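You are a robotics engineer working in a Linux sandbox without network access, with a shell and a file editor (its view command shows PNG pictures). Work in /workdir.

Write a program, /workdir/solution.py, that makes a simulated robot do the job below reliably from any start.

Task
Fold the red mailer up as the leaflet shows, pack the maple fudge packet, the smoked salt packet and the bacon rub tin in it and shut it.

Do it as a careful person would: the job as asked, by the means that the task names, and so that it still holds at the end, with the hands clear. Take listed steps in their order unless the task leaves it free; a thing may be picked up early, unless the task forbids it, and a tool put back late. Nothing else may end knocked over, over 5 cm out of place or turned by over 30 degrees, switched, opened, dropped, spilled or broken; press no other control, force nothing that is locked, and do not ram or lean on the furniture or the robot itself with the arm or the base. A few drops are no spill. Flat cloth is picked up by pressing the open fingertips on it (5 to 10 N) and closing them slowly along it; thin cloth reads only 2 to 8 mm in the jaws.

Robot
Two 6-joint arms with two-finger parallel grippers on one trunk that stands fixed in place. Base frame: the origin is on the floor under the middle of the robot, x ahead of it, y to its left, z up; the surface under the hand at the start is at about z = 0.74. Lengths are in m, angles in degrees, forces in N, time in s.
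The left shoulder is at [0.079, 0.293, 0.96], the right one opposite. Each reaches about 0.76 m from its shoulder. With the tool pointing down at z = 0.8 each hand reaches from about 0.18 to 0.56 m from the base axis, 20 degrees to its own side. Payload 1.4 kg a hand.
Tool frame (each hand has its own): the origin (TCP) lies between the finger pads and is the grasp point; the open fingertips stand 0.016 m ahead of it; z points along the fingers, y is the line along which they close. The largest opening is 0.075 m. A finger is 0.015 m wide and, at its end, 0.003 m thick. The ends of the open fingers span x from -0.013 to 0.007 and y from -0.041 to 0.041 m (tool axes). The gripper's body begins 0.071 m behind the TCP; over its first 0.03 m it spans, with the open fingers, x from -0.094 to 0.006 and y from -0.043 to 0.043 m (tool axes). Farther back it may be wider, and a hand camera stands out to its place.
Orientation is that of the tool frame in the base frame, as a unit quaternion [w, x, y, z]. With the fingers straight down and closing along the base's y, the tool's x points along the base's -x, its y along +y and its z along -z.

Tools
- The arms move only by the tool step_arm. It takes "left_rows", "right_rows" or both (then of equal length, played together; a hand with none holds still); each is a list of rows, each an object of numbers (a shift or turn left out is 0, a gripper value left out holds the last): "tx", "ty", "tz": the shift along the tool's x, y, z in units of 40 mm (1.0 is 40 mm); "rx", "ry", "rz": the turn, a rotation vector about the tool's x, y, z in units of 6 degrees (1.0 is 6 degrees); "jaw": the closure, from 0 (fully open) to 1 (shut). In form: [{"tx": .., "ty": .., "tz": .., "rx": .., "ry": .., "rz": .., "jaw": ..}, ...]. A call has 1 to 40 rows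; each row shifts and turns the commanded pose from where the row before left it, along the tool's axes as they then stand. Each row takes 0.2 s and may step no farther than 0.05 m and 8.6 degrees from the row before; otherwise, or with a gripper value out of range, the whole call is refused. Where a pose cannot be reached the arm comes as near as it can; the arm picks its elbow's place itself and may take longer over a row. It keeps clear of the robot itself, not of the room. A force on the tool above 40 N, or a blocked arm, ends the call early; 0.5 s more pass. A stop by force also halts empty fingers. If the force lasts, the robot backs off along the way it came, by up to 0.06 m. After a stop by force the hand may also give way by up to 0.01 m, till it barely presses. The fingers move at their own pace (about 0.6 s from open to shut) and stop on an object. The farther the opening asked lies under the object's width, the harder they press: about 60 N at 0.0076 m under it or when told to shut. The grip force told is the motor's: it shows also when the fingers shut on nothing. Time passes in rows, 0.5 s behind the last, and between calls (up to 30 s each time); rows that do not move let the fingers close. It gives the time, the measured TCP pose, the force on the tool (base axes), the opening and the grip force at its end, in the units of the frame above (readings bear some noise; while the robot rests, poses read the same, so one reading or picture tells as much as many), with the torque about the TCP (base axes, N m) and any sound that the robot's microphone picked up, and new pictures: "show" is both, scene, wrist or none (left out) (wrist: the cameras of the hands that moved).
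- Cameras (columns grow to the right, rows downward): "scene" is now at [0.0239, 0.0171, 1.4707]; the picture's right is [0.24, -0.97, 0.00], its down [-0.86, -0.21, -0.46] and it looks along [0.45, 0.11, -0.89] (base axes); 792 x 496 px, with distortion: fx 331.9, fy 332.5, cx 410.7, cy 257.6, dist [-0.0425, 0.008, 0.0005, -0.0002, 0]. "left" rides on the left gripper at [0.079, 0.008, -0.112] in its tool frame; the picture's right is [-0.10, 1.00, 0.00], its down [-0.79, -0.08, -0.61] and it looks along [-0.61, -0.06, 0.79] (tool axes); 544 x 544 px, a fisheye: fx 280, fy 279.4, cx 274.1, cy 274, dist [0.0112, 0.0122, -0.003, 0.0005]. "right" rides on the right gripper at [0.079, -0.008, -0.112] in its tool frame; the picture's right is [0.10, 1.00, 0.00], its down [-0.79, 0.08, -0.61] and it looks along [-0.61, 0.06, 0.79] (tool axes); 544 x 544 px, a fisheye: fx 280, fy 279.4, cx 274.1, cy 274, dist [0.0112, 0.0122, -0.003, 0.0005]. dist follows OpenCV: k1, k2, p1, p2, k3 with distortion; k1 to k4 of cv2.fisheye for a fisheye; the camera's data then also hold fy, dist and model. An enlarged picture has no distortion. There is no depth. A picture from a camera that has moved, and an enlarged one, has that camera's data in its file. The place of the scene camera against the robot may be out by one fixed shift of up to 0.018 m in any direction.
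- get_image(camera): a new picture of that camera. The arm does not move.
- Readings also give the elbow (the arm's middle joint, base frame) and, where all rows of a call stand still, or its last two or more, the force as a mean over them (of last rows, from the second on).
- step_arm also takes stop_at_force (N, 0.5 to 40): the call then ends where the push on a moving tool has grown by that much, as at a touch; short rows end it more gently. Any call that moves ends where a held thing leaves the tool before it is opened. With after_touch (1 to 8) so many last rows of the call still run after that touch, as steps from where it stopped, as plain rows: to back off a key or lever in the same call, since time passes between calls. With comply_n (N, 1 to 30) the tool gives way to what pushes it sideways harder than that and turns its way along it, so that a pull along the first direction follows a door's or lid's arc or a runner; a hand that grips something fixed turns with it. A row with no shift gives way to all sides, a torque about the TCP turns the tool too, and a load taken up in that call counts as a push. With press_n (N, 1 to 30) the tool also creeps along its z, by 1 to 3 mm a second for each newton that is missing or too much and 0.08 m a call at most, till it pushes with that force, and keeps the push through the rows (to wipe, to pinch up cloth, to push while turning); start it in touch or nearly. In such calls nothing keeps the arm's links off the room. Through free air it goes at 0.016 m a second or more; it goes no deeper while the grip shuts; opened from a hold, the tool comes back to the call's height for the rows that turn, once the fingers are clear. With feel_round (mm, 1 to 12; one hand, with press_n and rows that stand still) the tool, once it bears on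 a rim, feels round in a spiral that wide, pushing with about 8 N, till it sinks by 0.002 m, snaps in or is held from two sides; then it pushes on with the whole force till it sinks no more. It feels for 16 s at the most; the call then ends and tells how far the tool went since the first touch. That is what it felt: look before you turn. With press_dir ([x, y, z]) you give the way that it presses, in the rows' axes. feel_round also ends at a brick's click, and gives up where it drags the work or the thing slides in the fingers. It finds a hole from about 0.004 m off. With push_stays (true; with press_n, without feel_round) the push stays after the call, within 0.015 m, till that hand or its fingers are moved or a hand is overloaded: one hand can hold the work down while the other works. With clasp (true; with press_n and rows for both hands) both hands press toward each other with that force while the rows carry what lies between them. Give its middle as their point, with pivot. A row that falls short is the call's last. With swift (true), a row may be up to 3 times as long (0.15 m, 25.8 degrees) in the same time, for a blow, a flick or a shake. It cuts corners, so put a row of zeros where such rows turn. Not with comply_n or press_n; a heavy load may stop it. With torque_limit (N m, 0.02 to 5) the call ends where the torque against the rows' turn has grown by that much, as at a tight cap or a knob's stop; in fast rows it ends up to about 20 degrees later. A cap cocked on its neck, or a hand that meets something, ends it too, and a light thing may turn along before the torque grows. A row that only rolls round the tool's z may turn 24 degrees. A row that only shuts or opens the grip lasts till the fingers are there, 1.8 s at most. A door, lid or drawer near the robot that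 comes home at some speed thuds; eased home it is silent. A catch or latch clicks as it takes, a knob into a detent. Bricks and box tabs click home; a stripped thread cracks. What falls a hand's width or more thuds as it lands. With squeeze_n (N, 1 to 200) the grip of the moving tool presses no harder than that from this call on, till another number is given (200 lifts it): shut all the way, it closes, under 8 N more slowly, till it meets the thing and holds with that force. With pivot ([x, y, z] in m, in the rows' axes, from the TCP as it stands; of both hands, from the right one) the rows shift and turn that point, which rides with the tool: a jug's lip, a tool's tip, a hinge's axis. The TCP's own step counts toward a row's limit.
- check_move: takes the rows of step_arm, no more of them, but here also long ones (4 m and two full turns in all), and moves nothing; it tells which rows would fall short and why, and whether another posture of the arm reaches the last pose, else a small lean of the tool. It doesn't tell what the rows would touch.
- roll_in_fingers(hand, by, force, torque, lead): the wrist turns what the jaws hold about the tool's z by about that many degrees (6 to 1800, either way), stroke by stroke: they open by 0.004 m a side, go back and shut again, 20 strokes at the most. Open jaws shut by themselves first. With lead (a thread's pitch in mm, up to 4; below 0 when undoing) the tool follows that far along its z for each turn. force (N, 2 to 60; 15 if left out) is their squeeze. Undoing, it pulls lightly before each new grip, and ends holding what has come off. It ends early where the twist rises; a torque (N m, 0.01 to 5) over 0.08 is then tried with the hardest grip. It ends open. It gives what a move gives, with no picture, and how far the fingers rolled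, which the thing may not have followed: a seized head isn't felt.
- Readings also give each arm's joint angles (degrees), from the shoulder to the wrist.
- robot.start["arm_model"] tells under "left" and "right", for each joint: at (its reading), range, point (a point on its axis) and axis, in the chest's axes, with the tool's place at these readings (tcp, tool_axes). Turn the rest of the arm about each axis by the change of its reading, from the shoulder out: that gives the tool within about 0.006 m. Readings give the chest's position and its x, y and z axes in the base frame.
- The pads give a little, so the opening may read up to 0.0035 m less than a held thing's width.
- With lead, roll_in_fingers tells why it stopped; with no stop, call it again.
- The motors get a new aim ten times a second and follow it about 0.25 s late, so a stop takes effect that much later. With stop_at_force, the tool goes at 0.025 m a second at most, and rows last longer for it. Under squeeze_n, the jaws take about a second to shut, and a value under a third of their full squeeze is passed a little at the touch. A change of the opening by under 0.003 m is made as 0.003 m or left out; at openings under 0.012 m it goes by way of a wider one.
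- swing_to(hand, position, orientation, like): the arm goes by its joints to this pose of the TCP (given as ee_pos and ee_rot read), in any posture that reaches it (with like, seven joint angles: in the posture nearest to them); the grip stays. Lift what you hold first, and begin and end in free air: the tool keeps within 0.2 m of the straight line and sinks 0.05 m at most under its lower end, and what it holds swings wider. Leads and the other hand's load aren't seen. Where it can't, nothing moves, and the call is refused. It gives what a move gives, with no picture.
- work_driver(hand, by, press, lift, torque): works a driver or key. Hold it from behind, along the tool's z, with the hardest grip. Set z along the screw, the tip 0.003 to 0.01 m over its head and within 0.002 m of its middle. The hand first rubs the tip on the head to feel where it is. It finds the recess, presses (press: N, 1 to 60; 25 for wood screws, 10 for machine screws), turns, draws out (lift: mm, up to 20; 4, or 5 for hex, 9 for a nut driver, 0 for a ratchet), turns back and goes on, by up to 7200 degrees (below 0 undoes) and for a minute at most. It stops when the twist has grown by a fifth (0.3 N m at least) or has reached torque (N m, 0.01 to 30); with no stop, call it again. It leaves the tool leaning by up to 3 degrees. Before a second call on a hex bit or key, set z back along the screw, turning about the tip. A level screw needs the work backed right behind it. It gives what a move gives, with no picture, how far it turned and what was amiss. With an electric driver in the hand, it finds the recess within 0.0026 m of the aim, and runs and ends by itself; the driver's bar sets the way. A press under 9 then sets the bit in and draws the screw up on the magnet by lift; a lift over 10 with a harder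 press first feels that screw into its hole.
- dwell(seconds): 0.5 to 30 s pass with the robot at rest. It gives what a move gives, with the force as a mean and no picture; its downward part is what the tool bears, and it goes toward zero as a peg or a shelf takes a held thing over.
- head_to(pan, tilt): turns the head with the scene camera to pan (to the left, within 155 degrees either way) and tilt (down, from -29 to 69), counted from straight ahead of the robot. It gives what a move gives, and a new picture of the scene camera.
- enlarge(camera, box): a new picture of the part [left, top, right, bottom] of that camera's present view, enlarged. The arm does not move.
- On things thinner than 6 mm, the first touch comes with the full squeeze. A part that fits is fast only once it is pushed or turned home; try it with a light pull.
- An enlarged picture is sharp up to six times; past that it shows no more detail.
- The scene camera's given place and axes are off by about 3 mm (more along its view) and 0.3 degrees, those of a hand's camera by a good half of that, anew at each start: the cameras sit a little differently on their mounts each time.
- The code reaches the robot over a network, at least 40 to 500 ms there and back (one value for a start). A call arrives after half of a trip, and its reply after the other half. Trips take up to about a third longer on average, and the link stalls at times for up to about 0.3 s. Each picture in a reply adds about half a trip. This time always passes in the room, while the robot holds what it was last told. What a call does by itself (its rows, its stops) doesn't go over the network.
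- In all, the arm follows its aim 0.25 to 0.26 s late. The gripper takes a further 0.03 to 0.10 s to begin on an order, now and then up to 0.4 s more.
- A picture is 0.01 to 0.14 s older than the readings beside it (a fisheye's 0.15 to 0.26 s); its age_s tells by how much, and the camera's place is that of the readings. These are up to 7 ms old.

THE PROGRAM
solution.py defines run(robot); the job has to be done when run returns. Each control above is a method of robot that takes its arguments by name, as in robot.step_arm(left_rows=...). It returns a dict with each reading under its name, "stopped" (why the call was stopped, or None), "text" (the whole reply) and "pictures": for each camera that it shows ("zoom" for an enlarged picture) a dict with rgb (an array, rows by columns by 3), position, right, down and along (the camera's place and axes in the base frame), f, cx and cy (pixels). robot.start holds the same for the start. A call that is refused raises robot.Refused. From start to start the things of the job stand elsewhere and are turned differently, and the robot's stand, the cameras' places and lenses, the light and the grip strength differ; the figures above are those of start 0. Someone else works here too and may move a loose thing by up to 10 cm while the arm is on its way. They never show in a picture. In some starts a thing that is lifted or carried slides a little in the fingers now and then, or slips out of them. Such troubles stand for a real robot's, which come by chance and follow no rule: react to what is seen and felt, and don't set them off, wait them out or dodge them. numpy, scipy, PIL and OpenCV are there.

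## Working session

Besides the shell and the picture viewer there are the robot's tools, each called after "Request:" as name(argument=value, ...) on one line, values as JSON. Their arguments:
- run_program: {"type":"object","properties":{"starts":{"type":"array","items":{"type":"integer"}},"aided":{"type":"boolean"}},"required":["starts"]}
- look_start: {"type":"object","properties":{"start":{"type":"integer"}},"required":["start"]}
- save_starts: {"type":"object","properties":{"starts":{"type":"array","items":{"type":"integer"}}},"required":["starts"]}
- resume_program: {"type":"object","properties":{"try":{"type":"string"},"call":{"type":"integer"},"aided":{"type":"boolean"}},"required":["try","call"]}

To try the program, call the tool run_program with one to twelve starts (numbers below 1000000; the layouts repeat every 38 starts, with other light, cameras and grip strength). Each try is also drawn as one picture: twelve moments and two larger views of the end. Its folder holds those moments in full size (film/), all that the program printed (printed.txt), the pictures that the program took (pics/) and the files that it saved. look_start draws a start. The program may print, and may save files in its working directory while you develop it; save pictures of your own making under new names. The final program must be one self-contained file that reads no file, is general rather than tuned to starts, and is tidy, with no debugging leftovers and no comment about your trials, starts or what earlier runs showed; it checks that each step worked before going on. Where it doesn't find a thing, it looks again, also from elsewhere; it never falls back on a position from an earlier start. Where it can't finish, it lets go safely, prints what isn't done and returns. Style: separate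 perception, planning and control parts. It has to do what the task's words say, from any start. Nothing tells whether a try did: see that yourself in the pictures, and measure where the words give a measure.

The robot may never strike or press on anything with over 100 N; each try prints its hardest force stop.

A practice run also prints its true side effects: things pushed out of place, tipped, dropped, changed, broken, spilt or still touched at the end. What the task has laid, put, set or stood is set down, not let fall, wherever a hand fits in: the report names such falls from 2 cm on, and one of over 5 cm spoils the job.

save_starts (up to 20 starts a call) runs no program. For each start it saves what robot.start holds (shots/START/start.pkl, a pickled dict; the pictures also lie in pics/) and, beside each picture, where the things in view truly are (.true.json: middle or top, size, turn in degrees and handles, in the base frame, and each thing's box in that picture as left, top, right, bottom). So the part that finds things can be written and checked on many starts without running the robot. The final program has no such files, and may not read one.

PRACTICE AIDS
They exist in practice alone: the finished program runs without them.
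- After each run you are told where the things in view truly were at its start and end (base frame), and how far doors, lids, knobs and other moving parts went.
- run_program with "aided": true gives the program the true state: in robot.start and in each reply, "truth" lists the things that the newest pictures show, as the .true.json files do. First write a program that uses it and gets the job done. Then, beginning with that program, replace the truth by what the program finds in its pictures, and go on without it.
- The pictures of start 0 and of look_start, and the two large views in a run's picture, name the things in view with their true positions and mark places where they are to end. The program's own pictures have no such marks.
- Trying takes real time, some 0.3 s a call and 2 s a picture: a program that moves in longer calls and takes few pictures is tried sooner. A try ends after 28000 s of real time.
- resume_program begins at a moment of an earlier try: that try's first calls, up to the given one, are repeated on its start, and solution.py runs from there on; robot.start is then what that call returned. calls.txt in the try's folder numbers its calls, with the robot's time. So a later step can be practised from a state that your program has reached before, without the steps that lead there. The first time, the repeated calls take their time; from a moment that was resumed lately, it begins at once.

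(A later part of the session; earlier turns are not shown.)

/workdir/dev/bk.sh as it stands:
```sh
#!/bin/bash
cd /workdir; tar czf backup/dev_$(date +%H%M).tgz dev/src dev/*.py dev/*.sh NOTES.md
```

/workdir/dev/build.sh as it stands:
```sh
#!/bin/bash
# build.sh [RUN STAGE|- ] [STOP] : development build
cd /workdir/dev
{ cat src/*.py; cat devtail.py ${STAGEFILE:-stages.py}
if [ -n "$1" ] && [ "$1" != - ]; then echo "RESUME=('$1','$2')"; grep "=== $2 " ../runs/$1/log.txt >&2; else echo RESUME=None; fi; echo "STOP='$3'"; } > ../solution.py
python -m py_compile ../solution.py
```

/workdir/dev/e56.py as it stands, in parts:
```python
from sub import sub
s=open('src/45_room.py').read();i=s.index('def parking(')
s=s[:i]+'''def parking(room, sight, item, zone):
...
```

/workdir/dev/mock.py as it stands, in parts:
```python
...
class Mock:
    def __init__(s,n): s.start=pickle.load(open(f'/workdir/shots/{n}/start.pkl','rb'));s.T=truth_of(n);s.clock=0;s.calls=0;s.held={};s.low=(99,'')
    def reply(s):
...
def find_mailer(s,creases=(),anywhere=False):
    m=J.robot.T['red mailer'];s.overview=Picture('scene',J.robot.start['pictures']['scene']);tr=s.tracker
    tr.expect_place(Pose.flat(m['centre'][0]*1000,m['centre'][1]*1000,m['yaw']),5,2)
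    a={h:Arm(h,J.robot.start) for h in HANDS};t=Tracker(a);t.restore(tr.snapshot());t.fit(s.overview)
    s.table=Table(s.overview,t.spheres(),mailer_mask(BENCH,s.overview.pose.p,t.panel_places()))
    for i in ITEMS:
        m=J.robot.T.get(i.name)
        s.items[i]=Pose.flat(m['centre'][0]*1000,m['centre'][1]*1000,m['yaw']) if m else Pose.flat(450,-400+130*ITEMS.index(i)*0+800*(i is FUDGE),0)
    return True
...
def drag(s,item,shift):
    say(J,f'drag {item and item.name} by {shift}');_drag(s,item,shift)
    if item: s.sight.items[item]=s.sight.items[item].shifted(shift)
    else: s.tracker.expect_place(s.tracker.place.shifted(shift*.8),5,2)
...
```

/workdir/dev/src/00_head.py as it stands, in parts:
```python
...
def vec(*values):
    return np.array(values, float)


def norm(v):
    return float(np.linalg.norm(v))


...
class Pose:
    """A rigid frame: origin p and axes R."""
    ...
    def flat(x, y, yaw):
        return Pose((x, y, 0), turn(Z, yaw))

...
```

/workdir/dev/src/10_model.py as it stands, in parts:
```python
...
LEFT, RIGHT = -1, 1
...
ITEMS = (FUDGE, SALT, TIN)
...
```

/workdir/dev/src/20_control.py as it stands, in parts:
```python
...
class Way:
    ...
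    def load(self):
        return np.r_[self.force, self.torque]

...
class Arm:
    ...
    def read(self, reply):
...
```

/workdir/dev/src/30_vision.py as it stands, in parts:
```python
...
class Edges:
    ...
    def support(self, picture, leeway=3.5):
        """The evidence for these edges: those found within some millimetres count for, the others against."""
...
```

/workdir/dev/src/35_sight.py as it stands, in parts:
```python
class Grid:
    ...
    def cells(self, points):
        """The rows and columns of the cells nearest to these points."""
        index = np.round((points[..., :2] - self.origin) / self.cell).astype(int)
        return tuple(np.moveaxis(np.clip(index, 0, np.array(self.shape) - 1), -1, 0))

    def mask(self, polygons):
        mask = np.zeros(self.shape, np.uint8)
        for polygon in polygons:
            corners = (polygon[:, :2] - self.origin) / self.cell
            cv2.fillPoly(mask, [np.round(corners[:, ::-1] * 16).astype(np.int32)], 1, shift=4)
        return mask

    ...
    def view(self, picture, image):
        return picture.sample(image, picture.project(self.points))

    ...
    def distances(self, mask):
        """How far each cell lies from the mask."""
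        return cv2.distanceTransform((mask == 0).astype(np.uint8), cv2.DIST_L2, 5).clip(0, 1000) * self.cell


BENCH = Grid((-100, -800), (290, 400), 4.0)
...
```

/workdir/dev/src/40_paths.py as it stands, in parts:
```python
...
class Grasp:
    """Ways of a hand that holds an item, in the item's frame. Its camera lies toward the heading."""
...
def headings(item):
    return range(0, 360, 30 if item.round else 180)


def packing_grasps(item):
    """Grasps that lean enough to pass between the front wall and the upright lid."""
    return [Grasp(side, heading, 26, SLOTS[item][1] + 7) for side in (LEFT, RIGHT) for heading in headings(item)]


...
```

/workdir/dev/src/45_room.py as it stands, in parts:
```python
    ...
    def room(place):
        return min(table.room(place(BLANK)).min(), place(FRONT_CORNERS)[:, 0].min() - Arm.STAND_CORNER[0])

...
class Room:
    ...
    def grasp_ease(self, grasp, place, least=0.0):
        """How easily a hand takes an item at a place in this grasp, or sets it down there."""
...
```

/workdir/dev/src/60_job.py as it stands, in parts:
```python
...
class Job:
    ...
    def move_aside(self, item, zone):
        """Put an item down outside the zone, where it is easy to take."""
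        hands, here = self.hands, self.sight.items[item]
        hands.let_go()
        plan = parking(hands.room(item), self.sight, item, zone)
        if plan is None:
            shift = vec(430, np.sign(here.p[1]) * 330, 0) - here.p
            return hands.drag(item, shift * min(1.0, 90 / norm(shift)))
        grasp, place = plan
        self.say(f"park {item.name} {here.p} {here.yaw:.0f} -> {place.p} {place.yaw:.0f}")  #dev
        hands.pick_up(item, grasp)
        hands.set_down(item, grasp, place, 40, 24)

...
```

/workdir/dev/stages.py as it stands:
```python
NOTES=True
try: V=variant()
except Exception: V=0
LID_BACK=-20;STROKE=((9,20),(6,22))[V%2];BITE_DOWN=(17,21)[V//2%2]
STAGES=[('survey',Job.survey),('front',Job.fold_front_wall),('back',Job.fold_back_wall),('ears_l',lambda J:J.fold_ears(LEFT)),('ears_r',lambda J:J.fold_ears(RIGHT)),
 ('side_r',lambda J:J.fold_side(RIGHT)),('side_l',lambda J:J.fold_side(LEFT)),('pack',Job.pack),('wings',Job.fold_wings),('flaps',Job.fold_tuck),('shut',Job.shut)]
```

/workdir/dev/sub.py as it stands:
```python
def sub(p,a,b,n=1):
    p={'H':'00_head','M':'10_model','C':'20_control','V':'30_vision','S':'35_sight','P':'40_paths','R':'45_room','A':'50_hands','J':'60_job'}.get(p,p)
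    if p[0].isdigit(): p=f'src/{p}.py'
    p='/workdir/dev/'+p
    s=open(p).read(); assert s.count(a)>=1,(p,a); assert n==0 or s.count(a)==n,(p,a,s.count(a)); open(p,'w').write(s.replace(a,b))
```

View /workdir/runs/055_start224/film.png

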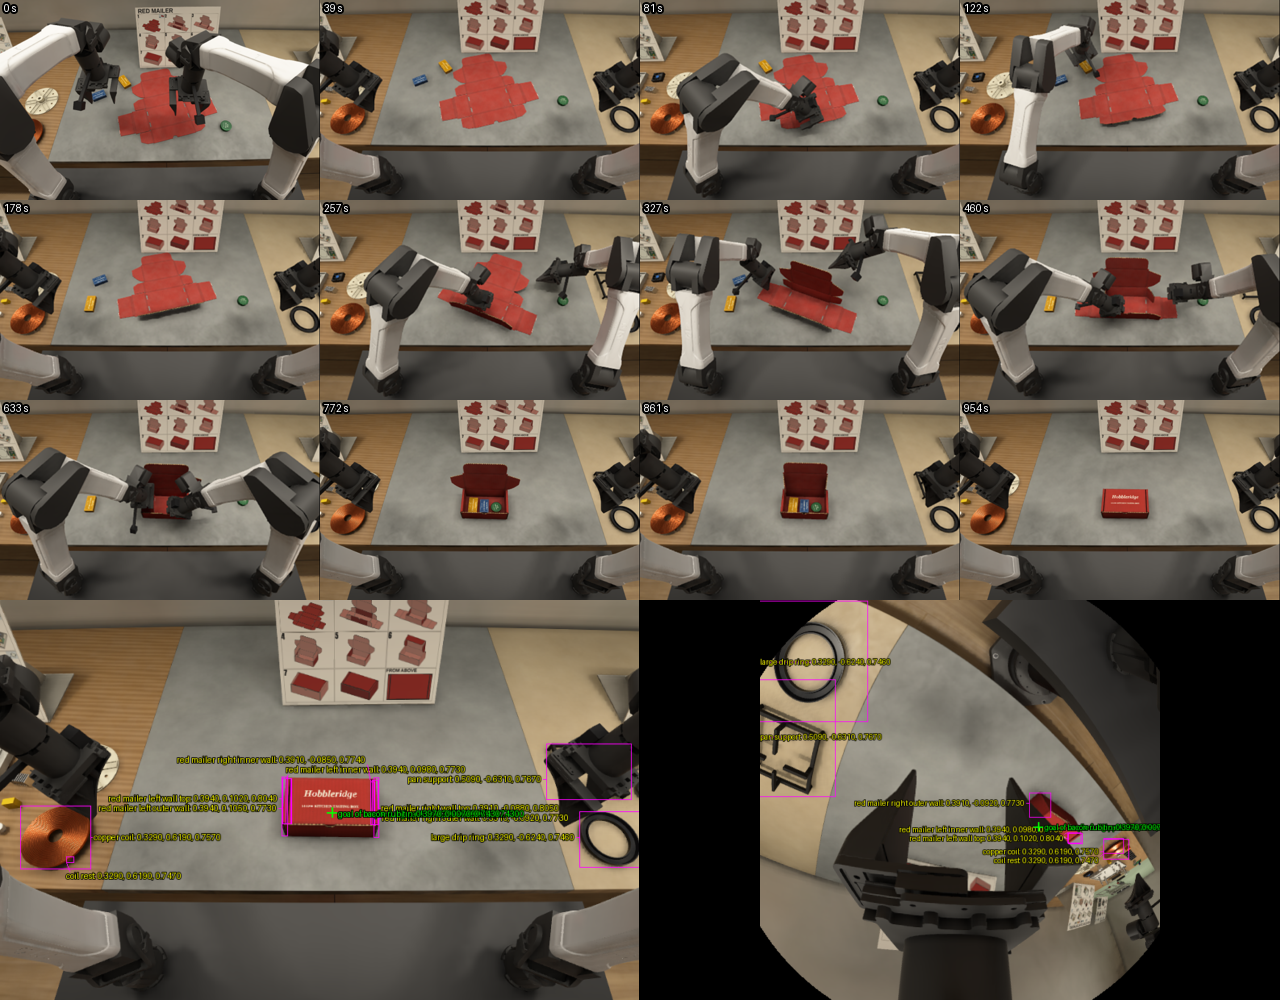

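```bash
cd /workdir/dev; cat m0.txt m1.txt | grep -v 'journey\|^  File\|^    \|carried 1 50\|carried 1 32' | awk '/^####/{if(k)print b; b="";k=0} {b=b"\n"substr($0,1,110)} /drag|Zero|FAIL/{k=1} END{if(k)print b}'; cat m0.txt m1.txt | grep 'carried 1 50' | sed 's/.*to//' | sort | uniq -c; tail -22 mock.py
```

```text
#### 0
[2 7s] park maple fudge packet [357. 304.   0.] 168 -> [428. 352.   0.] 180
[11 26s] park smoked salt packet [566. 141.   0.] 49 -> [524. 388.   0.] 90
[20 50s] park bacon rub tin [ 506. -276.    0.] 109 -> [ 428. -356.    0.] 180
[29 75s] bite grip -1 70 ease -4
[29 75s] drag None by [54. 10.  0.]
[33 90s] bite grip -1 32 ease 12
end 287 calls 872s cpu 7

#### 20
[2 8s] drag maple fudge packet by [36. 57.  0.]
Traceback (most recent call last):
ZeroDivisionError: float division by zero
end 6 calls 20s cpu 12

#### 32
[2 5s] park maple fudge packet [483.  86.   0.] -172 -> [428. 352.   0.] 180
[11 28s] bite grip 1 32 ease 9
[11 28s] drag None by [ 6. 55.  0.]
[15 44s] bite grip 1 70 ease 13
[204 623s] park smoked salt packet [604. 186.   0.] -141 -> [428. 340.   0.] 180
end 278 calls 845s cpu 10

#### 3
[2 7s] park maple fudge packet [466. 190.   0.] 156 -> [452. 364.   0.] 180
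[11 28s] park smoked salt packet [365. 312.   0.] 177 -> [344. 352.   0.] 90
[20 50s] park bacon rub tin [ 388. -278.    0.] 92 -> [ 428. -344.    0.] 180
[29 76s] bite grip 1 -70 ease -19
[29 76s] drag None by [52. 17.  0.]
[33 91s] bite grip 1 -70 ease 2
[33 91s] drag None by [52. 17.  0.]
[37 106s] bite grip 1 -70 ease 13
end 291 calls 888s cpu 7

#### 9
[2 7s] park maple fudge packet [426. 316.   0.] -6 -> [428. 352.   0.] 0
[11 27s] bite grip 1 70 ease 15
[200 608s] drag smoked salt packet by [-90.  -2.   0.]
end 269 calls 825s cpu 6

#### 11
[2 7s] drag maple fudge packet by [-58.  69.   0.]
[6 25s] park maple fudge packet [586. 147.   0.] 46 -> [644. 268.   0.] 0
[15 49s] drag smoked salt packet by [-84.  33.   0.]
[19 67s] drag smoked salt packet by [-31.  12.   0.]
Traceback (most recent call last):
ZeroDivisionError: float division by zero
end 23 calls 79s cpu 18

#### 13
[2 7s] park bacon rub tin [ 471. -278.    0.] 58 -> [ 428. -344.    0.] 150
[11 33s] bite grip -1 -70 ease 20
[39 121s] carried -1 -32 13 to [400.  -0.   0.] -112
[187 584s] drag maple fudge packet by [84. 32.  0.]
[191 602s] park maple fudge packet [300. 281.   0.] -173 -> [428. 352.   0.] 180
[220 676s] park smoked salt packet [234. 370.   0.] -137 -> [428. 352.   0.] 155
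end 294 calls 896s cpu 7

#### 19
[2 7s] park maple fudge packet [489. 308.   0.] -33 -> [428. 352.   0.] 0
[11 27s] bite grip -1 32 ease 12
[200 609s] drag smoked salt packet by [ 87. -22.   0.]
end 269 calls 825s cpu 6

#### 21
[2 6s] park maple fudge packet [222. 350.   0.] -48 -> [476. 424.   0.] -50
[11 28s] park bacon rub tin [ 334. -225.    0.] 19 -> [536. 340.   0.] 120
[20 54s] bite grip -1 -70 ease -1
[20 54s] drag None by [ 29. -47.   0.]
[24 69s] bite grip -1 -70 ease 4
[24 69s] drag None by [ 29. -47.   0.]
[28 86s] bite grip -1 -70 ease 11
end 282 calls 872s cpu 18

#### 25
[2 6s] park smoked salt packet [537. 264.   0.] 95 -> [428. 352.   0.] 180
[11 29s] bite grip 1 70 ease 18
[180 554s] drag maple fudge packet by [-83.  35.   0.]
[184 570s] park maple fudge packet [649. 238.   0.] 123 -> [500. 280.   0.] 180
end 278 calls 846s cpu 8

#### 29
[2 8s] drag maple fudge packet by [-56.  71.   0.]
[6 24s] drag maple fudge packet by [-13.  16.   0.]
Traceback (most recent call last):
ZeroDivisionError: float division by zero
end 10 calls 35s cpu 19

#### 37
[2 7s] drag maple fudge packet by [-82.  36.   0.]
[6 23s] park maple fudge packet [540. 282.   0.] 94 -> [440. 436.   0.] 180
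[15 46s] park bacon rub tin [ 376. -125.    0.] -42 -> [368. 364.   0.] 120
[24 74s] bite grip 1 70 ease 19
end 278 calls 858s cpu 11
     35  [400.   0.   0.] -90
        s.items[i]=Pose.flat(m['centre'][0]*1000,m['centre'][1]*1000,m['yaw']) if m else Pose.flat(450,-400+130*ITEMS.index(i)*0+800*(i is FUDGE),0)
    return True
Sight.find_mailer=find_mailer;Sight.map_table=lambda s:None
for f in('picture','look','measure','close_up'): setattr(Sight,f,lambda s,*a,**k:None)
Sight.find_item=Sight.check_item=lambda s,*a,**k:True
_drag=Hands.drag
def drag(s,item,shift):
    say(J,f'drag {item and item.name} by {shift}');_drag(s,item,shift)
    if item: s.sight.items[item]=s.sight.items[item].shifted(shift)
    else: s.tracker.expect_place(s.tracker.place.shifted(shift*.8),5,2)
changes=lambda J:''
Hands.drag=drag
try: exec(open('/workdir/dev/mock_extra.py').read())
except FileNotFoundError: pass
exec(open('/workdir/dev/stages.py').read())
for n in sys.argv[1:]:
    print('####',n);J=Job(Mock(n));t=time.time();MISSED.clear()
    try:
        for name,f in STAGES: f(J)
    except Failure as e: print('FAILURE',e)
    except Exception: traceback.print_exc(file=sys.stdout)
    print(f'end {J.robot.calls} calls {J.robot.clock:.0f}s cpu {time.time()-t:.0f}')
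```

```bash
cd /workdir/dev; cat src/35_sight.py
```

```text
class Grid:
    """Square cells on a level plane; the rows run along x and the columns along y."""

    def __init__(self, origin, shape, cell, height=0.0):
        self.origin, self.shape, self.cell, self.height = np.asarray(origin, float), shape, cell, height
        rows, columns = np.indices(shape)
        self.points = np.dstack([origin[0] + cell * rows, origin[1] + cell * columns, np.full(shape, height)])

    def cells(self, points):
        """The rows and columns of the cells nearest to these points."""
        index = np.round((points[..., :2] - self.origin) / self.cell).astype(int)
        return tuple(np.moveaxis(np.clip(index, 0, np.array(self.shape) - 1), -1, 0))

    def mask(self, polygons):
        mask = np.zeros(self.shape, np.uint8)
        for polygon in polygons:
            corners = (polygon[:, :2] - self.origin) / self.cell
            cv2.fillPoly(mask, [np.round(corners[:, ::-1] * 16).astype(np.int32)], 1, shift=4)
        return mask

    def shadow(self, eye, points):
        """Where the eye sees these points on the plane."""
        return eye + (points - eye) * ((eye[2] - self.height) / (eye[2] - points[:, 2:]))

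    def view(self, picture, image):
        return picture.sample(image, picture.project(self.points))

    def seen(self, picture, spheres):
        """Which cells the picture shows, clear of the arms."""
        hidden = hidden_by(spheres, picture.pose.p, self.points[::2, ::2].reshape(-1, 3))
        hidden = hidden.reshape(self.shape[0] // 2, -1).repeat(2, 0).repeat(2, 1)
        return picture.contains(picture.project(self.points)) & ~hidden

    def distances(self, mask):
        """How far each cell lies from the mask."""
        return cv2.distanceTransform((mask == 0).astype(np.uint8), cv2.DIST_L2, 5).clip(0, 1000) * self.cell


BENCH = Grid((-100, -800), (290, 400), 4.0)


def disc(radius):
    return cv2.getStructuringElement(cv2.MORPH_ELLIPSE, (2 * radius + 1, 2 * radius + 1))


def convex(points):
    """The corners of the convex hull of these points, going by x and y."""
    return points[cv2.convexHull(points[:, :2].astype(np.float32), returnPoints=False)[:, 0]]


def mailer_mask(grid, eye, places):
    """The cells that the mailer's panels at these places hide from the eye."""
    outlines = [place(PANELS[name].outline) for name, place in places.items()]
    return cv2.morphologyEx(grid.mask([grid.shadow(eye, outline) for outline in outlines]), cv2.MORPH_CLOSE, disc(1))


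def item_mask(grid, eye, item, place):
    """The cells that an item hides from the eye."""
    corners = place(np.vstack([item.outline, item.outline + Item.HEIGHT * Z]))
    return grid.mask([convex(grid.shadow(eye, corners))])


def match_mailer(picture, tracker, around, swings, radius):
    """Where the mailer's outline, turned by one of the swings, best fits the red in a picture."""
    evidence = np.where(BENCH.view(picture, picture.redness) > RED, 1, -1) * BENCH.seen(picture, tracker.spheres())
    best = (-1.0, around)
    for swing in swings:
        place = Pose.flat(*around.p[:2], around.yaw + swing)
        inside = mailer_mask(BENCH, picture.pose.p, tracker.panel_places(place=place))
        fringe = cv2.dilate(inside, disc(5))
        left, top, width, height = cv2.boundingRect(fringe)
        template = (2.0 * inside - fringe)[top:top + height, left:left + width]
        scores = cv2.matchTemplate(evidence.astype(np.float32), template.astype(np.float32), cv2.TM_CCORR) / fringe.sum()
        rows, columns = np.indices(scores.shape)
        scores[np.hypot(rows - top, columns - left) * BENCH.cell > radius] = -1
        _, score, _, (column, row) = cv2.minMaxLoc(scores)
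        if score > best[0]:
            best = (score, place.shifted(BENCH.cell * vec(row - top, column - left, 0)))
    return best[1]


def tints(colours):
    """The red and the blue of colours against their green, as logarithms."""
    logs = np.log(colours + 10)
    return logs[..., [0, 2]] - logs[..., [1]]


def contrast(image):
    return np.sqrt((np.array(np.gradient(image, axis=(0, 1))) ** 2).sum((0, 3)))


def table_tint(colours):
    """The tint that this light and camera give to the grey of the table."""
    tint = tints(colours[colours.sum(-1) > 120])
    tint = tint[np.linalg.norm(tint, axis=-1) < 0.35]
    return np.median(tint, 0) if len(tint) else np.zeros(2)


def item_evidence(colours, grey, item):
    """From 0 to 1, how far each colour leans from grey toward the item's."""
    tint = tints(colours) - grey
    along = tint @ unit(item.tint)
    match = np.clip((along / (np.linalg.norm(tint, axis=-1) + 1e-6) - 0.8) / 0.1, 0, 1)
    return (match * np.clip((along - 0.05) / (0.3 * norm(item.tint)), 0, 1)).astype(np.float32)


def item_sightings(picture, spheres, item, region):
    """The points of a region that look most like the item, each with the table's tint."""
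    colours, seen = BENCH.view(picture, picture.rgb), BENCH.seen(picture, spheres)
    grey, eye = table_tint(colours[seen & region]), picture.pose.p
    evidence = item_evidence(colours, grey, item) * seen
    ring = disc(17).astype(np.float32)
    ring[3:-3, 3:-3] -= disc(14)
    score = cv2.blur(evidence, (9, 9)) - 2 * cv2.filter2D(evidence, -1, ring / ring.sum())
    score = cv2.blur(score, (3, 3)) * region
    for _ in range(2):
        _, best, _, (column, row) = cv2.minMaxLoc(score)
        if best > 0.1:
            point = BENCH.points[row, column]
            yield point + (eye - point) * vec(1, 1, 0) * Item.HEIGHT / 2 / eye[2], grey
        cv2.circle(score, (column, row), 15, 0, -1)


def fit_item(picture, spheres, item, near, grey=None, radius=24):
    """The item's place within a radius of a point, from its tint and the rim of its top, and how well that fits."""
    half = 52 + radius
    grid = Grid(near[:2] - half, (2 * half, 2 * half), 1.0, near[2] + Item.HEIGHT)
    colours, seen = grid.view(picture, picture.rgb), grid.seen(picture, spheres)
    if seen.mean() < 0.2:
        return Pose(near), 0.0
    evidence = (2 * item_evidence(colours, table_tint(colours[seen]) if grey is None else grey, item) - 0.6) * seen
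    edges = np.tanh(contrast(cv2.GaussianBlur(np.log(colours + 20), (0, 0), 1.0)) / 0.15) * seen

    def best_of(yaws):
        fits = []
        for yaw in yaws:
            place, core = Pose(near, turn(Z, yaw)), np.s_[radius:-radius, radius:-radius]
            body, top = item_mask(grid, picture.pose.p, item, place), grid.mask([place(item.outline)])
            rim = cv2.morphologyEx(top, cv2.MORPH_GRADIENT, disc(1))
            layers = (evidence, (2.0 * body - cv2.dilate(body, disc(4))) / body.sum()), (edges, rim / rim.sum())
            scores = sum(cv2.matchTemplate(image.astype(np.float32), template[core].astype(np.float32), cv2.TM_CCORR)
                         for image, template in layers)
            _, score, _, (column, row) = cv2.minMaxLoc(scores)
            fits.append((score, place.shifted(vec(row - radius, column - radius, 0))))
        return max(fits, key=lambda fit: fit[0])

    score, place = best_of([0] if item.round else range(0, 180, 8))
    if not item.round:
        score, place = best_of(place.yaw + np.arange(-6, 6.1, 1.5))
    return place, score


class Table:
    """Where the table top is, and what stands on it besides the things of the job."""

    ROBOT_EDGE = 195.0

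    def __init__(self, picture, spheres, covered):
        """`covered` marks the cells that the mailer hides."""
        colours = BENCH.view(picture, picture.rgb)
        seen = BENCH.seen(picture, spheres) & (BENCH.points[..., 0] > self.ROBOT_EDGE)
        logs, covered = np.log(colours + 20), cv2.dilate(covered, disc(3))
        shore = (cv2.dilate(covered, disc(7)) > covered) & seen
        grey = np.linalg.norm(tints(colours) - table_tint(colours[shore]), axis=2) < 0.16
        even = cv2.morphologyEx((seen & grey & (contrast(logs) < 0.09)).astype(np.uint8), cv2.MORPH_OPEN, disc(2))
        count, patches = cv2.connectedComponents(even, connectivity=4)
        brightness, bare = logs.mean(2), np.zeros(BENCH.shape, np.uint8)
        usual = np.median(brightness[shore & (even > 0)])
        for patch in (patches == label for label in range(1, count)):
            if (patch & shore).sum() > 30 and abs(np.median(brightness[patch & shore]) - usual) < 0.3:
                bare[patch] = 1
        self.top = BENCH.mask([convex(BENCH.points[bare > 0])])
        clear = cv2.morphologyEx(bare | covered, cv2.MORPH_CLOSE, disc(3))
        things = cv2.morphologyEx(self.top & ~clear & seen, cv2.MORPH_OPEN, disc(10))
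        self.things = cv2.dilate(things, disc(5)) & self.top & ~clear
        self._from_things, self._from_edge = BENCH.distances(self.things), BENCH.distances(1 - self.top)

    def room(self, points):
        """How far these points lie from the things that stand on the table."""
        return self._from_things[BENCH.cells(points)]

    def support(self, points):
        """How far these points lie inside the table's edge."""
        return self._from_edge[BENCH.cells(points)]


class Sight:
    """Takes the pictures and keeps the estimates of the mailer, the items and the table."""

    def __init__(self, robot, arms):
        self.robot, self.tracker = robot, Tracker(arms)
        self.overview, self.table, self.items = None, None, {}

    def picture(self, camera):
        picture = Picture(camera, self.robot.get_image(camera=camera)["pictures"][camera])
        self.tracker.place_camera(picture)
        if camera == "scene":
            self.overview = picture
        return picture

    def close_up(self, points, margin=10):
        """An enlarged picture of the scene around these points."""
        self.tracker.place_camera(self.overview)
        pixels, size = self.overview.project(points), self.overview.size
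        low, high = pixels.min(0) - margin, pixels.max(0) + margin
        half = size / 2 * np.clip(((high - low) / size).max(), 1 / 6, 1)
        middle = np.clip((low + high) / 2, half, size - half)
        box = [int(v) for v in (*(middle - half), *(middle + half))]
        picture = Picture("scene", self.robot.enlarge(camera="scene", box=box)["pictures"]["zoom"])
        self.tracker.place_camera(picture)
        return picture

    def mailer_picture(self):
        places = self.tracker.panel_places()
        return self.close_up(np.vstack([place(PANELS[name].outline) for name, place in places.items()]), 16)

    def find_mailer(self, creases=(), anywhere=False):
        """Search for the mailer, around its last place or on the whole table. Some creases may have moved."""
        picture, tracker = self.picture("scene"), self.tracker
        before = tracker.snapshot()
        place, span, radius = (Pose.flat(400, 0, 0), 180, 450) if anywhere else (tracker.place, 48, 140)
        for swings in (np.arange(-span, span + 1, 6), np.arange(-6, 7, 2), np.arange(-2, 3)):
            place = match_mailer(picture, tracker, place, swings, radius)
        tracker.expect_place(place, 10, 3)
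        if tracker.fit(picture, tracker.steady(creases)) and tracker.measure(self.mailer_picture(), creases):
            return True
        tracker.restore(before)
        tracker.place_camera(picture)
        return False

    def look(self, hand, *creases):
        """Refine the estimate with a hand's camera; search anew if the mailer is not where it was."""
        self.tracker.loosen()
        picture = self.picture(hand)
        if not self.tracker.measure(picture, creases) and self.find_mailer(creases):
            self.tracker.measure(picture, creases)

    def measure(self, *creases):
        """Find the mailer's place anew, and the angles of these creases however far they are off."""
        self.tracker.loosen(4, 2)
        if not (self.tracker.measure(self.mailer_picture(), creases) or self.find_mailer(creases)
                or self.find_mailer(creases, anywhere=True)):
            raise Setback("the mailer is not to be seen")

    def map_table(self):
        tracker, picture = self.tracker, self.overview
        tracker.place_camera(picture)
        self.table = Table(picture, tracker.spheres(), mailer_mask(BENCH, picture.pose.p, tracker.panel_places()))

    def find_item(self, item, picture):
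        """Search the table for an item, as far as a picture shows it."""
        spheres, region = self.tracker.spheres(), cv2.dilate(self.table.top, disc(3)) & ~self.table.things
        for near, grey in item_sightings(picture, spheres, item, region > 0):
            closer = self.close_up(near + 70 * np.array([X, -X, Y, -Y]), 0) if picture.camera == "scene" else picture
            place, score = fit_item(closer, spheres, item, near, grey)
            if score > 0.95:
                self.items[item] = place
                return True
        self.items.pop(item, None)
        return False

    def check_item(self, item, picture, radius=24):
        """Refine an item's place with a picture, if that shows it where it was."""
        place, score = fit_item(picture, self.tracker.spheres(), item, self.items[item].p, None, radius)
        if score > 0.65:
            self.items[item] = place
        return score > 0.65
```

```bash
cd /workdir/dev; cat > mock_extra.py <<'E'
_parking=parking;VIEWS=[]
def parking(room,sight,item,zone):
    r=_parking(room,sight,item,zone)
    if r is None and not getattr(J,'shown',0):
        J.shown=1;t=sight.table;im=BENCH.view(sight.overview,sight.overview.rgb).astype(np.uint8)[...,::-1].copy()
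        for m,c in ((t.top,(0,255,0)),(t.things,(255,0,255)),(BENCH.mask(zone),(0,255,255))):
            cv2.drawContours(im,cv2.findContours(m.astype(np.uint8),cv2.RETR_LIST,1)[0],-1,c,1)
        for i,p in sight.items.items(): cv2.circle(im,tuple(int(v) for v in BENCH.cells(p.p)[::-1]),8,(255,255,255) if i is item else (255,0,0),1)
        VIEWS.append(im[::-1,::-1]);cv2.imwrite('/workdir/view/a.png',np.hstack(VIEWS))
    return r
E
python mock.py 20 11 29 2>&1 | grep -v journey | grep -v '^  \|Trace' | head -20; rm mock_extra.py; ls ../runs | tail -16
```

```text
#### 20
[2 8s] drag maple fudge packet by [36. 57.  0.]
ZeroDivisionError: float division by zero
end 6 calls 20s cpu 18
#### 11
[2 7s] drag maple fudge packet by [-58.  69.   0.]
[6 25s] park maple fudge packet [586. 147.   0.] 46 -> [644. 268.   0.] 0
[15 49s] drag smoked salt packet by [-84.  33.   0.]
[19 67s] drag smoked salt packet by [-31.  12.   0.]
ZeroDivisionError: float division by zero
end 23 calls 79s cpu 26
#### 29
[2 8s] drag maple fudge packet by [-56.  71.   0.]
[6 24s] drag maple fudge packet by [-13.  16.   0.]
ZeroDivisionError: float division by zero
end 10 calls 35s cpu 24
053_start169
053_start173
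053_start199
053_start213
053_start224
053_start230
053_start232
053_start261
053_start266
053_start277
053_start286
054_start131
054_start17
054_start55
054_start93
055_start224
```

View /workdir/view/a.png

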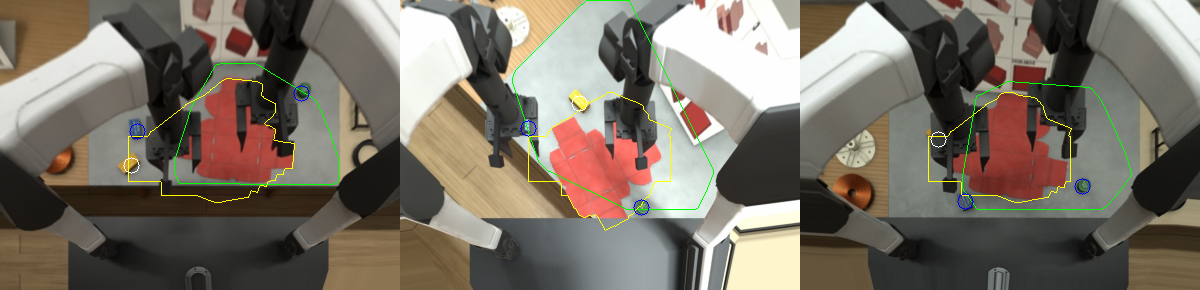

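```bash
cd /workdir/dev; cat > e61.py <<'E'
from sub import sub
s=open('src/45_room.py').read()
a=s.index('def parking(')
s=s[:a]+'''def parking_spots(sight, item, zone, side):
    """Points of the table outside the zone where an item may be left, the best ones for a hand first."""
    spots = BENCH.points[::3, ::3].reshape(-1, 3)
    gaps = [BENCH.distances(BENCH.mask(zone))[BENCH.cells(spots)] - item.length / 2 - 28,
            sight.table.support(spots) - 42, sight.table.room(spots) - 120]
    gaps += [np.linalg.norm(spots - place.p, axis=1) - 100 for other, place in sight.items.items() if other is not item]
    lack = np.maximum(-np.min(gaps, 0), 0)
    order = np.argsort(8 * lack + np.linalg.norm(spots - vec(430, -side * 350, 0), axis=1))
    return spots[order[lack[order] < lack.min() + 10]]


def parking(room, sight, item, zone):
    """A grasp for an item and a place outside the zone from where it can be packed later, if there is one."""
    here = sight.items[item]
    grasps = [Grasp(side, heading, lean) for side in (LEFT, RIGHT) for heading in headings(item)
              for lean in (20, 0, -20, 35, 44)]
    eases = {grasp: room.grasp_ease(grasp, here) for grasp in grasps}
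    grasps.sort(key=lambda grasp: -min(eases[grasp], 12))
    for least, side in itertools.product((8, 1), (LEFT, RIGHT) if here.p[1] > 0 else (RIGHT, LEFT)):
        own = [grasp for grasp in grasps if grasp.side == side and eases[grasp] >= least][:4]
        for spot, grasp, heading in itertools.product(parking_spots(sight, item, zone, side)[:120:6], own,
                                                      (180, 155, 205, 130, 230, 90, 270)):
            place = Pose.flat(*spot[:2], heading - grasp.heading)
            if room.grasp_ease(grasp, place, least) >= least and any(
                    room.grasp_ease(later, place, least) >= least for later in packing_grasps(item)):
                return grasp, place
    return None

'''
open('src/45_room.py','w').write(s)
sub('J','''            shift = vec(430, np.sign(here.p[1]) * 330, 0) - here.p
            return hands.drag(item, shift * min(1.0, 90 / norm(shift)))''','''            shift = parking_spots(self.sight, item, zone, LEFT if here.p[1] > 0 else RIGHT)[0] - here.p
            return hands.drag(item, shift * 90 / max(norm(shift), 90))''')
sub('mock.py','''    for i in ITEMS:
        m=J.robot.T.get(i.name)''','''    fs=[f for f in sorted(glob.glob('/workdir/runs/05[3-9]*/c_survey.pkl')+glob.glob('/workdir/runs/0[6-9]*/c_survey.pkl')) if int(f.split('start')[1].split('/')[0])%38==J.robot.n]
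    if fs: vars(s.table).update(pickle.load(open(fs[-1],'rb'))['table'])
    else: print('   (no survey)')
    for i in ITEMS:
        m=J.robot.T.get(i.name)''')
sub('mock.py','s.clock=0;s.calls=0','s.n=int(n);s.clock=0;s.calls=0')
E
python e61.py; python mock.py 20 11 2 33 2>&1 | grep -v journey; ./build.sh; ./bk.sh
```

```text
#### 20
[2 8s] park maple fudge packet [394. 273.   0.] 131 -> [428. 352.   0.] 180
[11 29s] park smoked salt packet [532. 248.   0.] -171 -> [524. 388.   0.] 180
[20 50s] bite grip 1 -32 ease 19
[48 131s] carried 1 32 6 to [405.   0.   0.] -112
[87 285s] carried 1 50 4 to [400.   0.   0.] -90
[199 603s] park bacon rub tin [ 684. -410.    0.] -57 -> [ 428. -356.    0.] -80
end 282 calls 850s cpu 13
#### 11
[2 7s] drag maple fudge packet by [-11.  89.   0.]
[6 25s] park smoked salt packet [545. 285.   0.] 72 -> [572. 328.   0.] 90
[15 46s] park bacon rub tin [ 229. -168.    0.] 146 -> [ 368. -356.    0.] 140
[24 68s] bite grip 1 -32 ease 16
[52 154s] carried 1 -32 6 to [400.   0.   0.] -112
[59 171s] carried 1 32 2 to [400.   0.   0.] -112
[98 328s] carried 1 50 4 to [410.   0.   0.] -90
[200 624s] park maple fudge packet [633. 167.   0.] 46 -> [500. 256.   0.] 0
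end 293 calls 909s cpu 24
#### 2
[2 7s] park maple fudge packet [493. 182.   0.] 163 -> [428. 352.   0.] 180
[11 28s] bite grip 1 70 ease 23
[39 113s] carried 1 70 9 to [317. -54.   0.] -78
[42 122s] park smoked salt packet [289. 262.   0.] 85 -> [524. 388.   0.] 90
[55 157s] carried 1 32 5 to [320.   0.   0.] -112
[62 175s] carried 1 32 2 to [320.   0.   0.] -112
[101 329s] carried 1 50 4 to [400.   0.   0.] -90
end 287 calls 876s cpu 10
#### 33
[2 7s] park bacon rub tin [ 234. -137.    0.] -131 -> [ 428. -356.    0.] -155
[11 29s] bite grip -1 70 ease 17
[39 116s] carried -1 70 11 to [390.   0.   0.] -112
[46 134s] carried 1 32 2 to [390.   0.   0.] -112
[85 288s] carried 1 50 4 to [400.   0.   0.] -90
[187 580s] park maple fudge packet [298. 349.   0.] -15 -> [404. 280.   0.] 0
end 280 calls 848s cpu 8
```

Request:
run_program(starts=[305,309,310,349,350,352,392,393,394,433,434,421], aided=true)

```text
start 305: the program ran to its end; ended at 864 s after 394 calls; force stops 3, the hardest at 40 N; side effects: none; picture: runs/056_start305/film.png
truly, at the start (base frame, m): red mailer middle [0.36, 0.038, 0.741], turned -75.0 degrees; maple fudge packet middle [0.561, 0.24, 0.749], turned -19.0 degrees; red mailer inside top [0.364, 0.039, 0.743], turned -75.0 degrees; smoked salt packet middle [0.3, 0.344, 0.749], turned -52.0 degrees; bacon rub tin middle [0.504, -0.29, 0.749], turned -123.0 degrees; red mailer right front ear middle [0.307, -0.1, 0.741], turned to -0.0 degrees (shut 90.0, open 0.0); red mailer right outer wall middle [0.394, -0.088, 0.741], turned to -0.0 degrees (shut 90.0, open 0.0); red mailer right wall top middle [0.403, -0.121, 0.741], turned to 0.0 degrees (shut 90.0, open 0.0); red mailer front wall middle [0.275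, 0.016, 0.741], turned to 0.0 degrees (shut 90.0, open 0.0); red mailer right inner wall middle [0.412, -0.154, 0.741], turned to 0.0 degrees (shut 90.0, open 0.0); red mailer right back ear middle [0.475, -0.056, 0.741], turned to 0.0 degrees (shut 90.0, open 0.0); red mailer back wall middle [0.445, 0.061, 0.741], turned to -0.0 degrees (shut 90.0, open 0.0); red mailer left outer wall middle [0.327, 0.164, 0.741], turned to -0.0 degrees (shut 90.0, open 0.0); red mailer left wall top middle [0.318, 0.197, 0.741], turned to 0.0 degrees (shut 90.0, open 0.0); red mailer left front ear middle [0.246, 0.132, 0.741], turned to -0.0 degrees (shut 90.0, open 0.0); red mailer left inner wall middle [0.309, 0.231, 0.741], turned to 0.0 degrees (shut 90.0, open 0.0)
truly, at the end (base frame, m): red mailer middle [0.401, 0.011, 0.741], turned -86.0 degrees; maple fudge packet middle [0.43, 0.352, 0.749], turned 0.0 degrees; red mailer inside top [0.405, 0.011, 0.743], turned -86.0 degrees; smoked salt packet middle [0.3, 0.344, 0.749], turned -52.0 degrees; bacon rub tin middle [0.423, -0.341, 0.749], turned -32.0 degrees; copper coil middle [0.329, 0.619, 0.757], turned -90.0 degrees; coil rest middle [0.329, 0.619, 0.747], turned -90.0 degrees; red mailer left inner wall middle [0.389, 0.21, 0.742], turned to 0.3 degrees (shut 90.0, open 0.0); large drip ring middle [0.329, -0.624, 0.746], turned -90.0 degrees; red mailer right inner wall middle [0.41, -0.122, 0.812], turned to 69.7 degrees (shut 90.0, open 0.0); red mailer left wall top middle [0.391, 0.176, 0.742], turned to -0.1 degrees (shut 90.0, open 0.0); red mailer right wall top middle [0.411, -0.138, 0.784], turned to 16.6 degrees (shut 90.0, open 0.0); red mailer left lid wing middle [0.462, 0.125, 0.859], turned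 to 0.6 degrees (shut 90.0, open 0.0); red mailer left front ear middle [0.358, 0.108, 0.775], turned to 80.1 degrees (shut 90.0, open 0.0); red mailer left outer wall middle [0.393, 0.141, 0.742], turned to 0.0 degrees (shut 90.0, open 0.0); red mailer right lid wing middle [0.473, -0.095, 0.86], turned to 8.7 degrees (shut 90.0, open 0.0)
truly, parts that move: red mailer right front ear turns from 90 (shut) to 0 (open) degrees: -0 at the start, -17.4 to 164.5 on the way, 90.6 at the end; red mailer right outer wall turns from 90 (shut) to 0 (open) degrees: -0 at the start, -0 to 89.9 on the way, 39.4 at the end; red mailer right wall top turns from 90 (shut) to 0 (open) degrees: 0 at the start, -3.3 to 96.6 on the way, 16.6 at the end; red mailer front wall turns from 90 (shut) to 0 (open) degrees: 0 at the start, 0 to 144.2 on the way, 81.3 at the end; red mailer right inner wall turns from 90 (shut) to 0 (open) degrees: 0 at the start, -0.2 to 119.1 on the way, 69.7 at the end; red mailer right back ear turns from 90 (shut) to 0 (open) degrees: 0 at the start, -30.6 to 161 on the way, 92.6 at the end; red mailer back wall turns from 90 (shut) to 0 (open) degrees: -0 at the start, -0.5 to 148.9 on the way, 86 at the end; red mailer left outer wall turns from 90 (shut) to 0 (open) degrees: -0 at the start, -0.2 to 4.7 on the way, 0 at the end

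start 309: the program ran to its end; ended at 1221 s after 527 calls; force stops 0; side effects: none; picture: runs/056_start309/film.png
truly, at the start (base frame, m): red mailer middle [0.462, -0.093, 0.741], turned -40.0 degrees; maple fudge packet middle [0.544, 0.315, 0.749], turned 95.0 degrees; red mailer inside top [0.464, -0.09, 0.743], turned -40.0 degrees; smoked salt packet middle [0.419, 0.337, 0.749], turned 54.0 degrees; bacon rub tin middle [0.369, -0.47, 0.749], turned 92.0 degrees; copper coil middle [0.329, 0.569, 0.757], turned -90.0 degrees; coil rest middle [0.329, 0.569, 0.747], turned -90.0 degrees; red mailer left front ear middle [0.314, -0.082, 0.741], turned to -0.0 degrees (shut 90.0, open 0.0); red mailer front wall middle [0.405, -0.16, 0.741], turned to 0.0 degrees (shut 90.0, open 0.0); red mailer left outer wall middle [0.363, -0.009, 0.741], turned to -0.0 degrees (shut 90.0, open 0.0); red mailer left wall top middle [0.336, 0.013, 0.741], turned to 0.0 degrees (shut 90.0, open 0.0); red mailer left inner wall middle [0.31, 0.035, 0.741], turned to 0.0 degrees (shut 90.0, open 0.0); red mailer right front ear middle [0.497, -0.237, 0.741], turned to -0.0 degrees (shut 90.0, open 0.0); coil carrier middle [0.514, 0.569, 0.752], turned -78.0 degrees; red mailer left back ear middle [0.426, 0.05, 0.741], turned to 0.0 degrees (shut 90.0, open 0.0); red mailer back wall middle [0.519, -0.026, 0.741], turned to -0.0 degrees (shut 90.0, open 0.0)
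truly, at the end (base frame, m): red mailer middle [0.419, -0.001, 0.741], turned -75.0 degrees; maple fudge packet middle [0.403, 0.051, 0.752], turned -169.0 degrees; smoked salt packet middle [0.42, 0.004, 0.752], turned 16.0 degrees; bacon rub tin middle [0.422, -0.052, 0.752], turned 76.0 degrees; copper coil middle [0.329, 0.569, 0.757], turned -90.0 degrees; coil rest middle [0.329, 0.569, 0.747], turned -90.0 degrees; large drip ring middle [0.329, -0.674, 0.746], turned -90.0 degrees; coil carrier middle [0.514, 0.569, 0.752], turned -78.0 degrees; red mailer left wall top middle [0.395, 0.091, 0.804], turned to 91.2 degrees (shut 90.0, open 0.0); red mailer right wall top middle [0.443, -0.093, 0.805], turned to 88.5 degrees (shut 90.0, open 0.0); red mailer right lid wing middle [0.438, -0.082, 0.818], turned to 98.3 degrees (shut 90.0, open 0.0); red mailer left lid wing middle [0.396, 0.079, 0.818], turned to 100.2 degrees (shut 90.0, open 0.0); red mailer left outer wall middle [0.394, 0.095, 0.773], turned to 89.6 degrees (shut 90.0, open 0.0); red mailer right outer wall middle [0.444, -0.096, 0.773], turned to 89.6 degrees (shut 90.0, open 0.0); red mailer right inner wall middle [0.442, -0.089, 0.774], turned to 90.9 degrees (shut 90.0, open 0.0); red mailer left inner wall middle [0.396, 0.088, 0.773], turned to 88.1 degrees (shut 90.0, open 0.0)
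truly, parts that move: red mailer left front ear turns from 90 (shut) to 0 (open) degrees: -0 at the start, -16.9 to 163.9 on the way, 89.8 at the end; red mailer front wall turns from 90 (shut) to 0 (open) degrees: 0 at the start, 0 to 144 on the way, 90.7 at the end; red mailer left outer wall turns from 90 (shut) to 0 (open) degrees: -0 at the start, -0.3 to 90.4 on the way, 89.6 at the end; red mailer left wall top turns from 90 (shut) to 0 (open) degrees: 0 at the start, -0.6 to 97.9 on the way, 91.2 at the end; red mailer left inner wall turns from 90 (shut) to 0 (open) degrees: 0 at the start, -0.1 to 110.3 on the way, 88.1 at the end; red mailer right front ear turns from 90 (shut) to 0 (open) degrees: -0 at the start, -16.9 to 165.6 on the way, 89.5 at the end; red mailer left back ear turns from 90 (shut) to 0 (open) degrees: 0 at the start, -30.6 to 157.7 on the way, 90.4 at the end; red mailer back wall turns from 90 (shut) to 0 (open) degrees: -0 at the start, -0.3 to 148.9 on the way, 90.3 at the end

start 310: the program ran to its end; ended at 1021 s after 510 calls; force stops 0; side effects: none; picture: runs/056_start310/film.png
truly, at the start (base frame, m): red mailer middle [0.499, 0.028, 0.741], turned -142.0 degrees; maple fudge packet middle [0.579, 0.291, 0.749], turned -173.0 degrees; red mailer inside top [0.502, 0.025, 0.743], turned -142.0 degrees; smoked salt packet middle [0.295, 0.283, 0.749], turned -38.0 degrees; bacon rub tin middle [0.48, -0.374, 0.749], turned 175.0 degrees; red mailer right inner wall middle [0.342, -0.094, 0.741], turned to 0.0 degrees (shut 90.0, open 0.0); red mailer right wall top middle [0.369, -0.073, 0.741], turned to 0.0 degrees (shut 90.0, open 0.0); red mailer right outer wall middle [0.397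, -0.052, 0.741], turned to -0.0 degrees (shut 90.0, open 0.0); red mailer right front ear middle [0.351, 0.023, 0.741], turned to -0.0 degrees (shut 90.0, open 0.0); red mailer right back ear middle [0.458, -0.114, 0.741], turned to 0.0 degrees (shut 90.0, open 0.0); red mailer front wall middle [0.445, 0.097, 0.741], turned to 0.0 degrees (shut 90.0, open 0.0); red mailer left front ear middle [0.541, 0.17, 0.741], turned to -0.0 degrees (shut 90.0, open 0.0); red mailer right lid wing middle [0.52, -0.178, 0.741], turned to 0.0 degrees (shut 90.0, open 0.0); red mailer back wall middle [0.553, -0.042, 0.741], turned to -0.0 degrees (shut 90.0, open 0.0); red mailer left outer wall middle [0.602, 0.108, 0.741], turned to -0.0 degrees (shut 90.0, open 0.0); red mailer lid middle [0.606, -0.11, 0.741], turned to -0.0 degrees (shut 90.0, open 0.0)
truly, at the end (base frame, m): copper coil middle [0.329, 0.519, 0.757], turned -90.0 degrees; coil rest middle [0.329, 0.519, 0.747], turned -90.0 degrees; coil carrier middle [0.514, 0.519, 0.752], turned -78.0 degrees; red mailer right wall top middle [0.385, -0.104, 0.805], turned to 87.5 degrees (shut 90.0, open 0.0); red mailer right front ear middle [0.354, -0.102, 0.772], turned to 89.5 degrees (shut 90.0, open 0.0); red mailer right outer wall middle [0.385, -0.107, 0.773], turned to 89.6 degrees (shut 90.0, open 0.0); red mailer left wall top middle [0.396, 0.086, 0.805], turned to 89.4 degrees (shut 90.0, open 0.0); red mailer right inner wall middle [0.386, -0.1, 0.774], turned to 91.8 degrees (shut 90.0, open 0.0); red mailer right lid wing middle [0.387, -0.092, 0.779], turned to 99.4 degrees (shut 90.0, open 0.0); red mailer left front ear middle [0.364, 0.088, 0.772], turned to 89.8 degrees (shut 90.0, open 0.0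); red mailer left outer wall middle [0.396, 0.09, 0.773], turned to 89.6 degrees (shut 90.0, open 0.0); red mailer left inner wall middle [0.396, 0.083, 0.774], turned to 90.0 degrees (shut 90.0, open 0.0); red mailer left lid wing middle [0.397, 0.075, 0.779], turned to 98.4 degrees (shut 90.0, open 0.0); large drip ring middle [0.329, -0.724, 0.746], turned -90.0 degrees; ferrite bar middle [0.304, 0.764, 0.745], turned -1.0 degrees; red mailer lid middle [0.391, -0.009, 0.802], turned to 91.5 degrees (shut 90.0, open 0.0)
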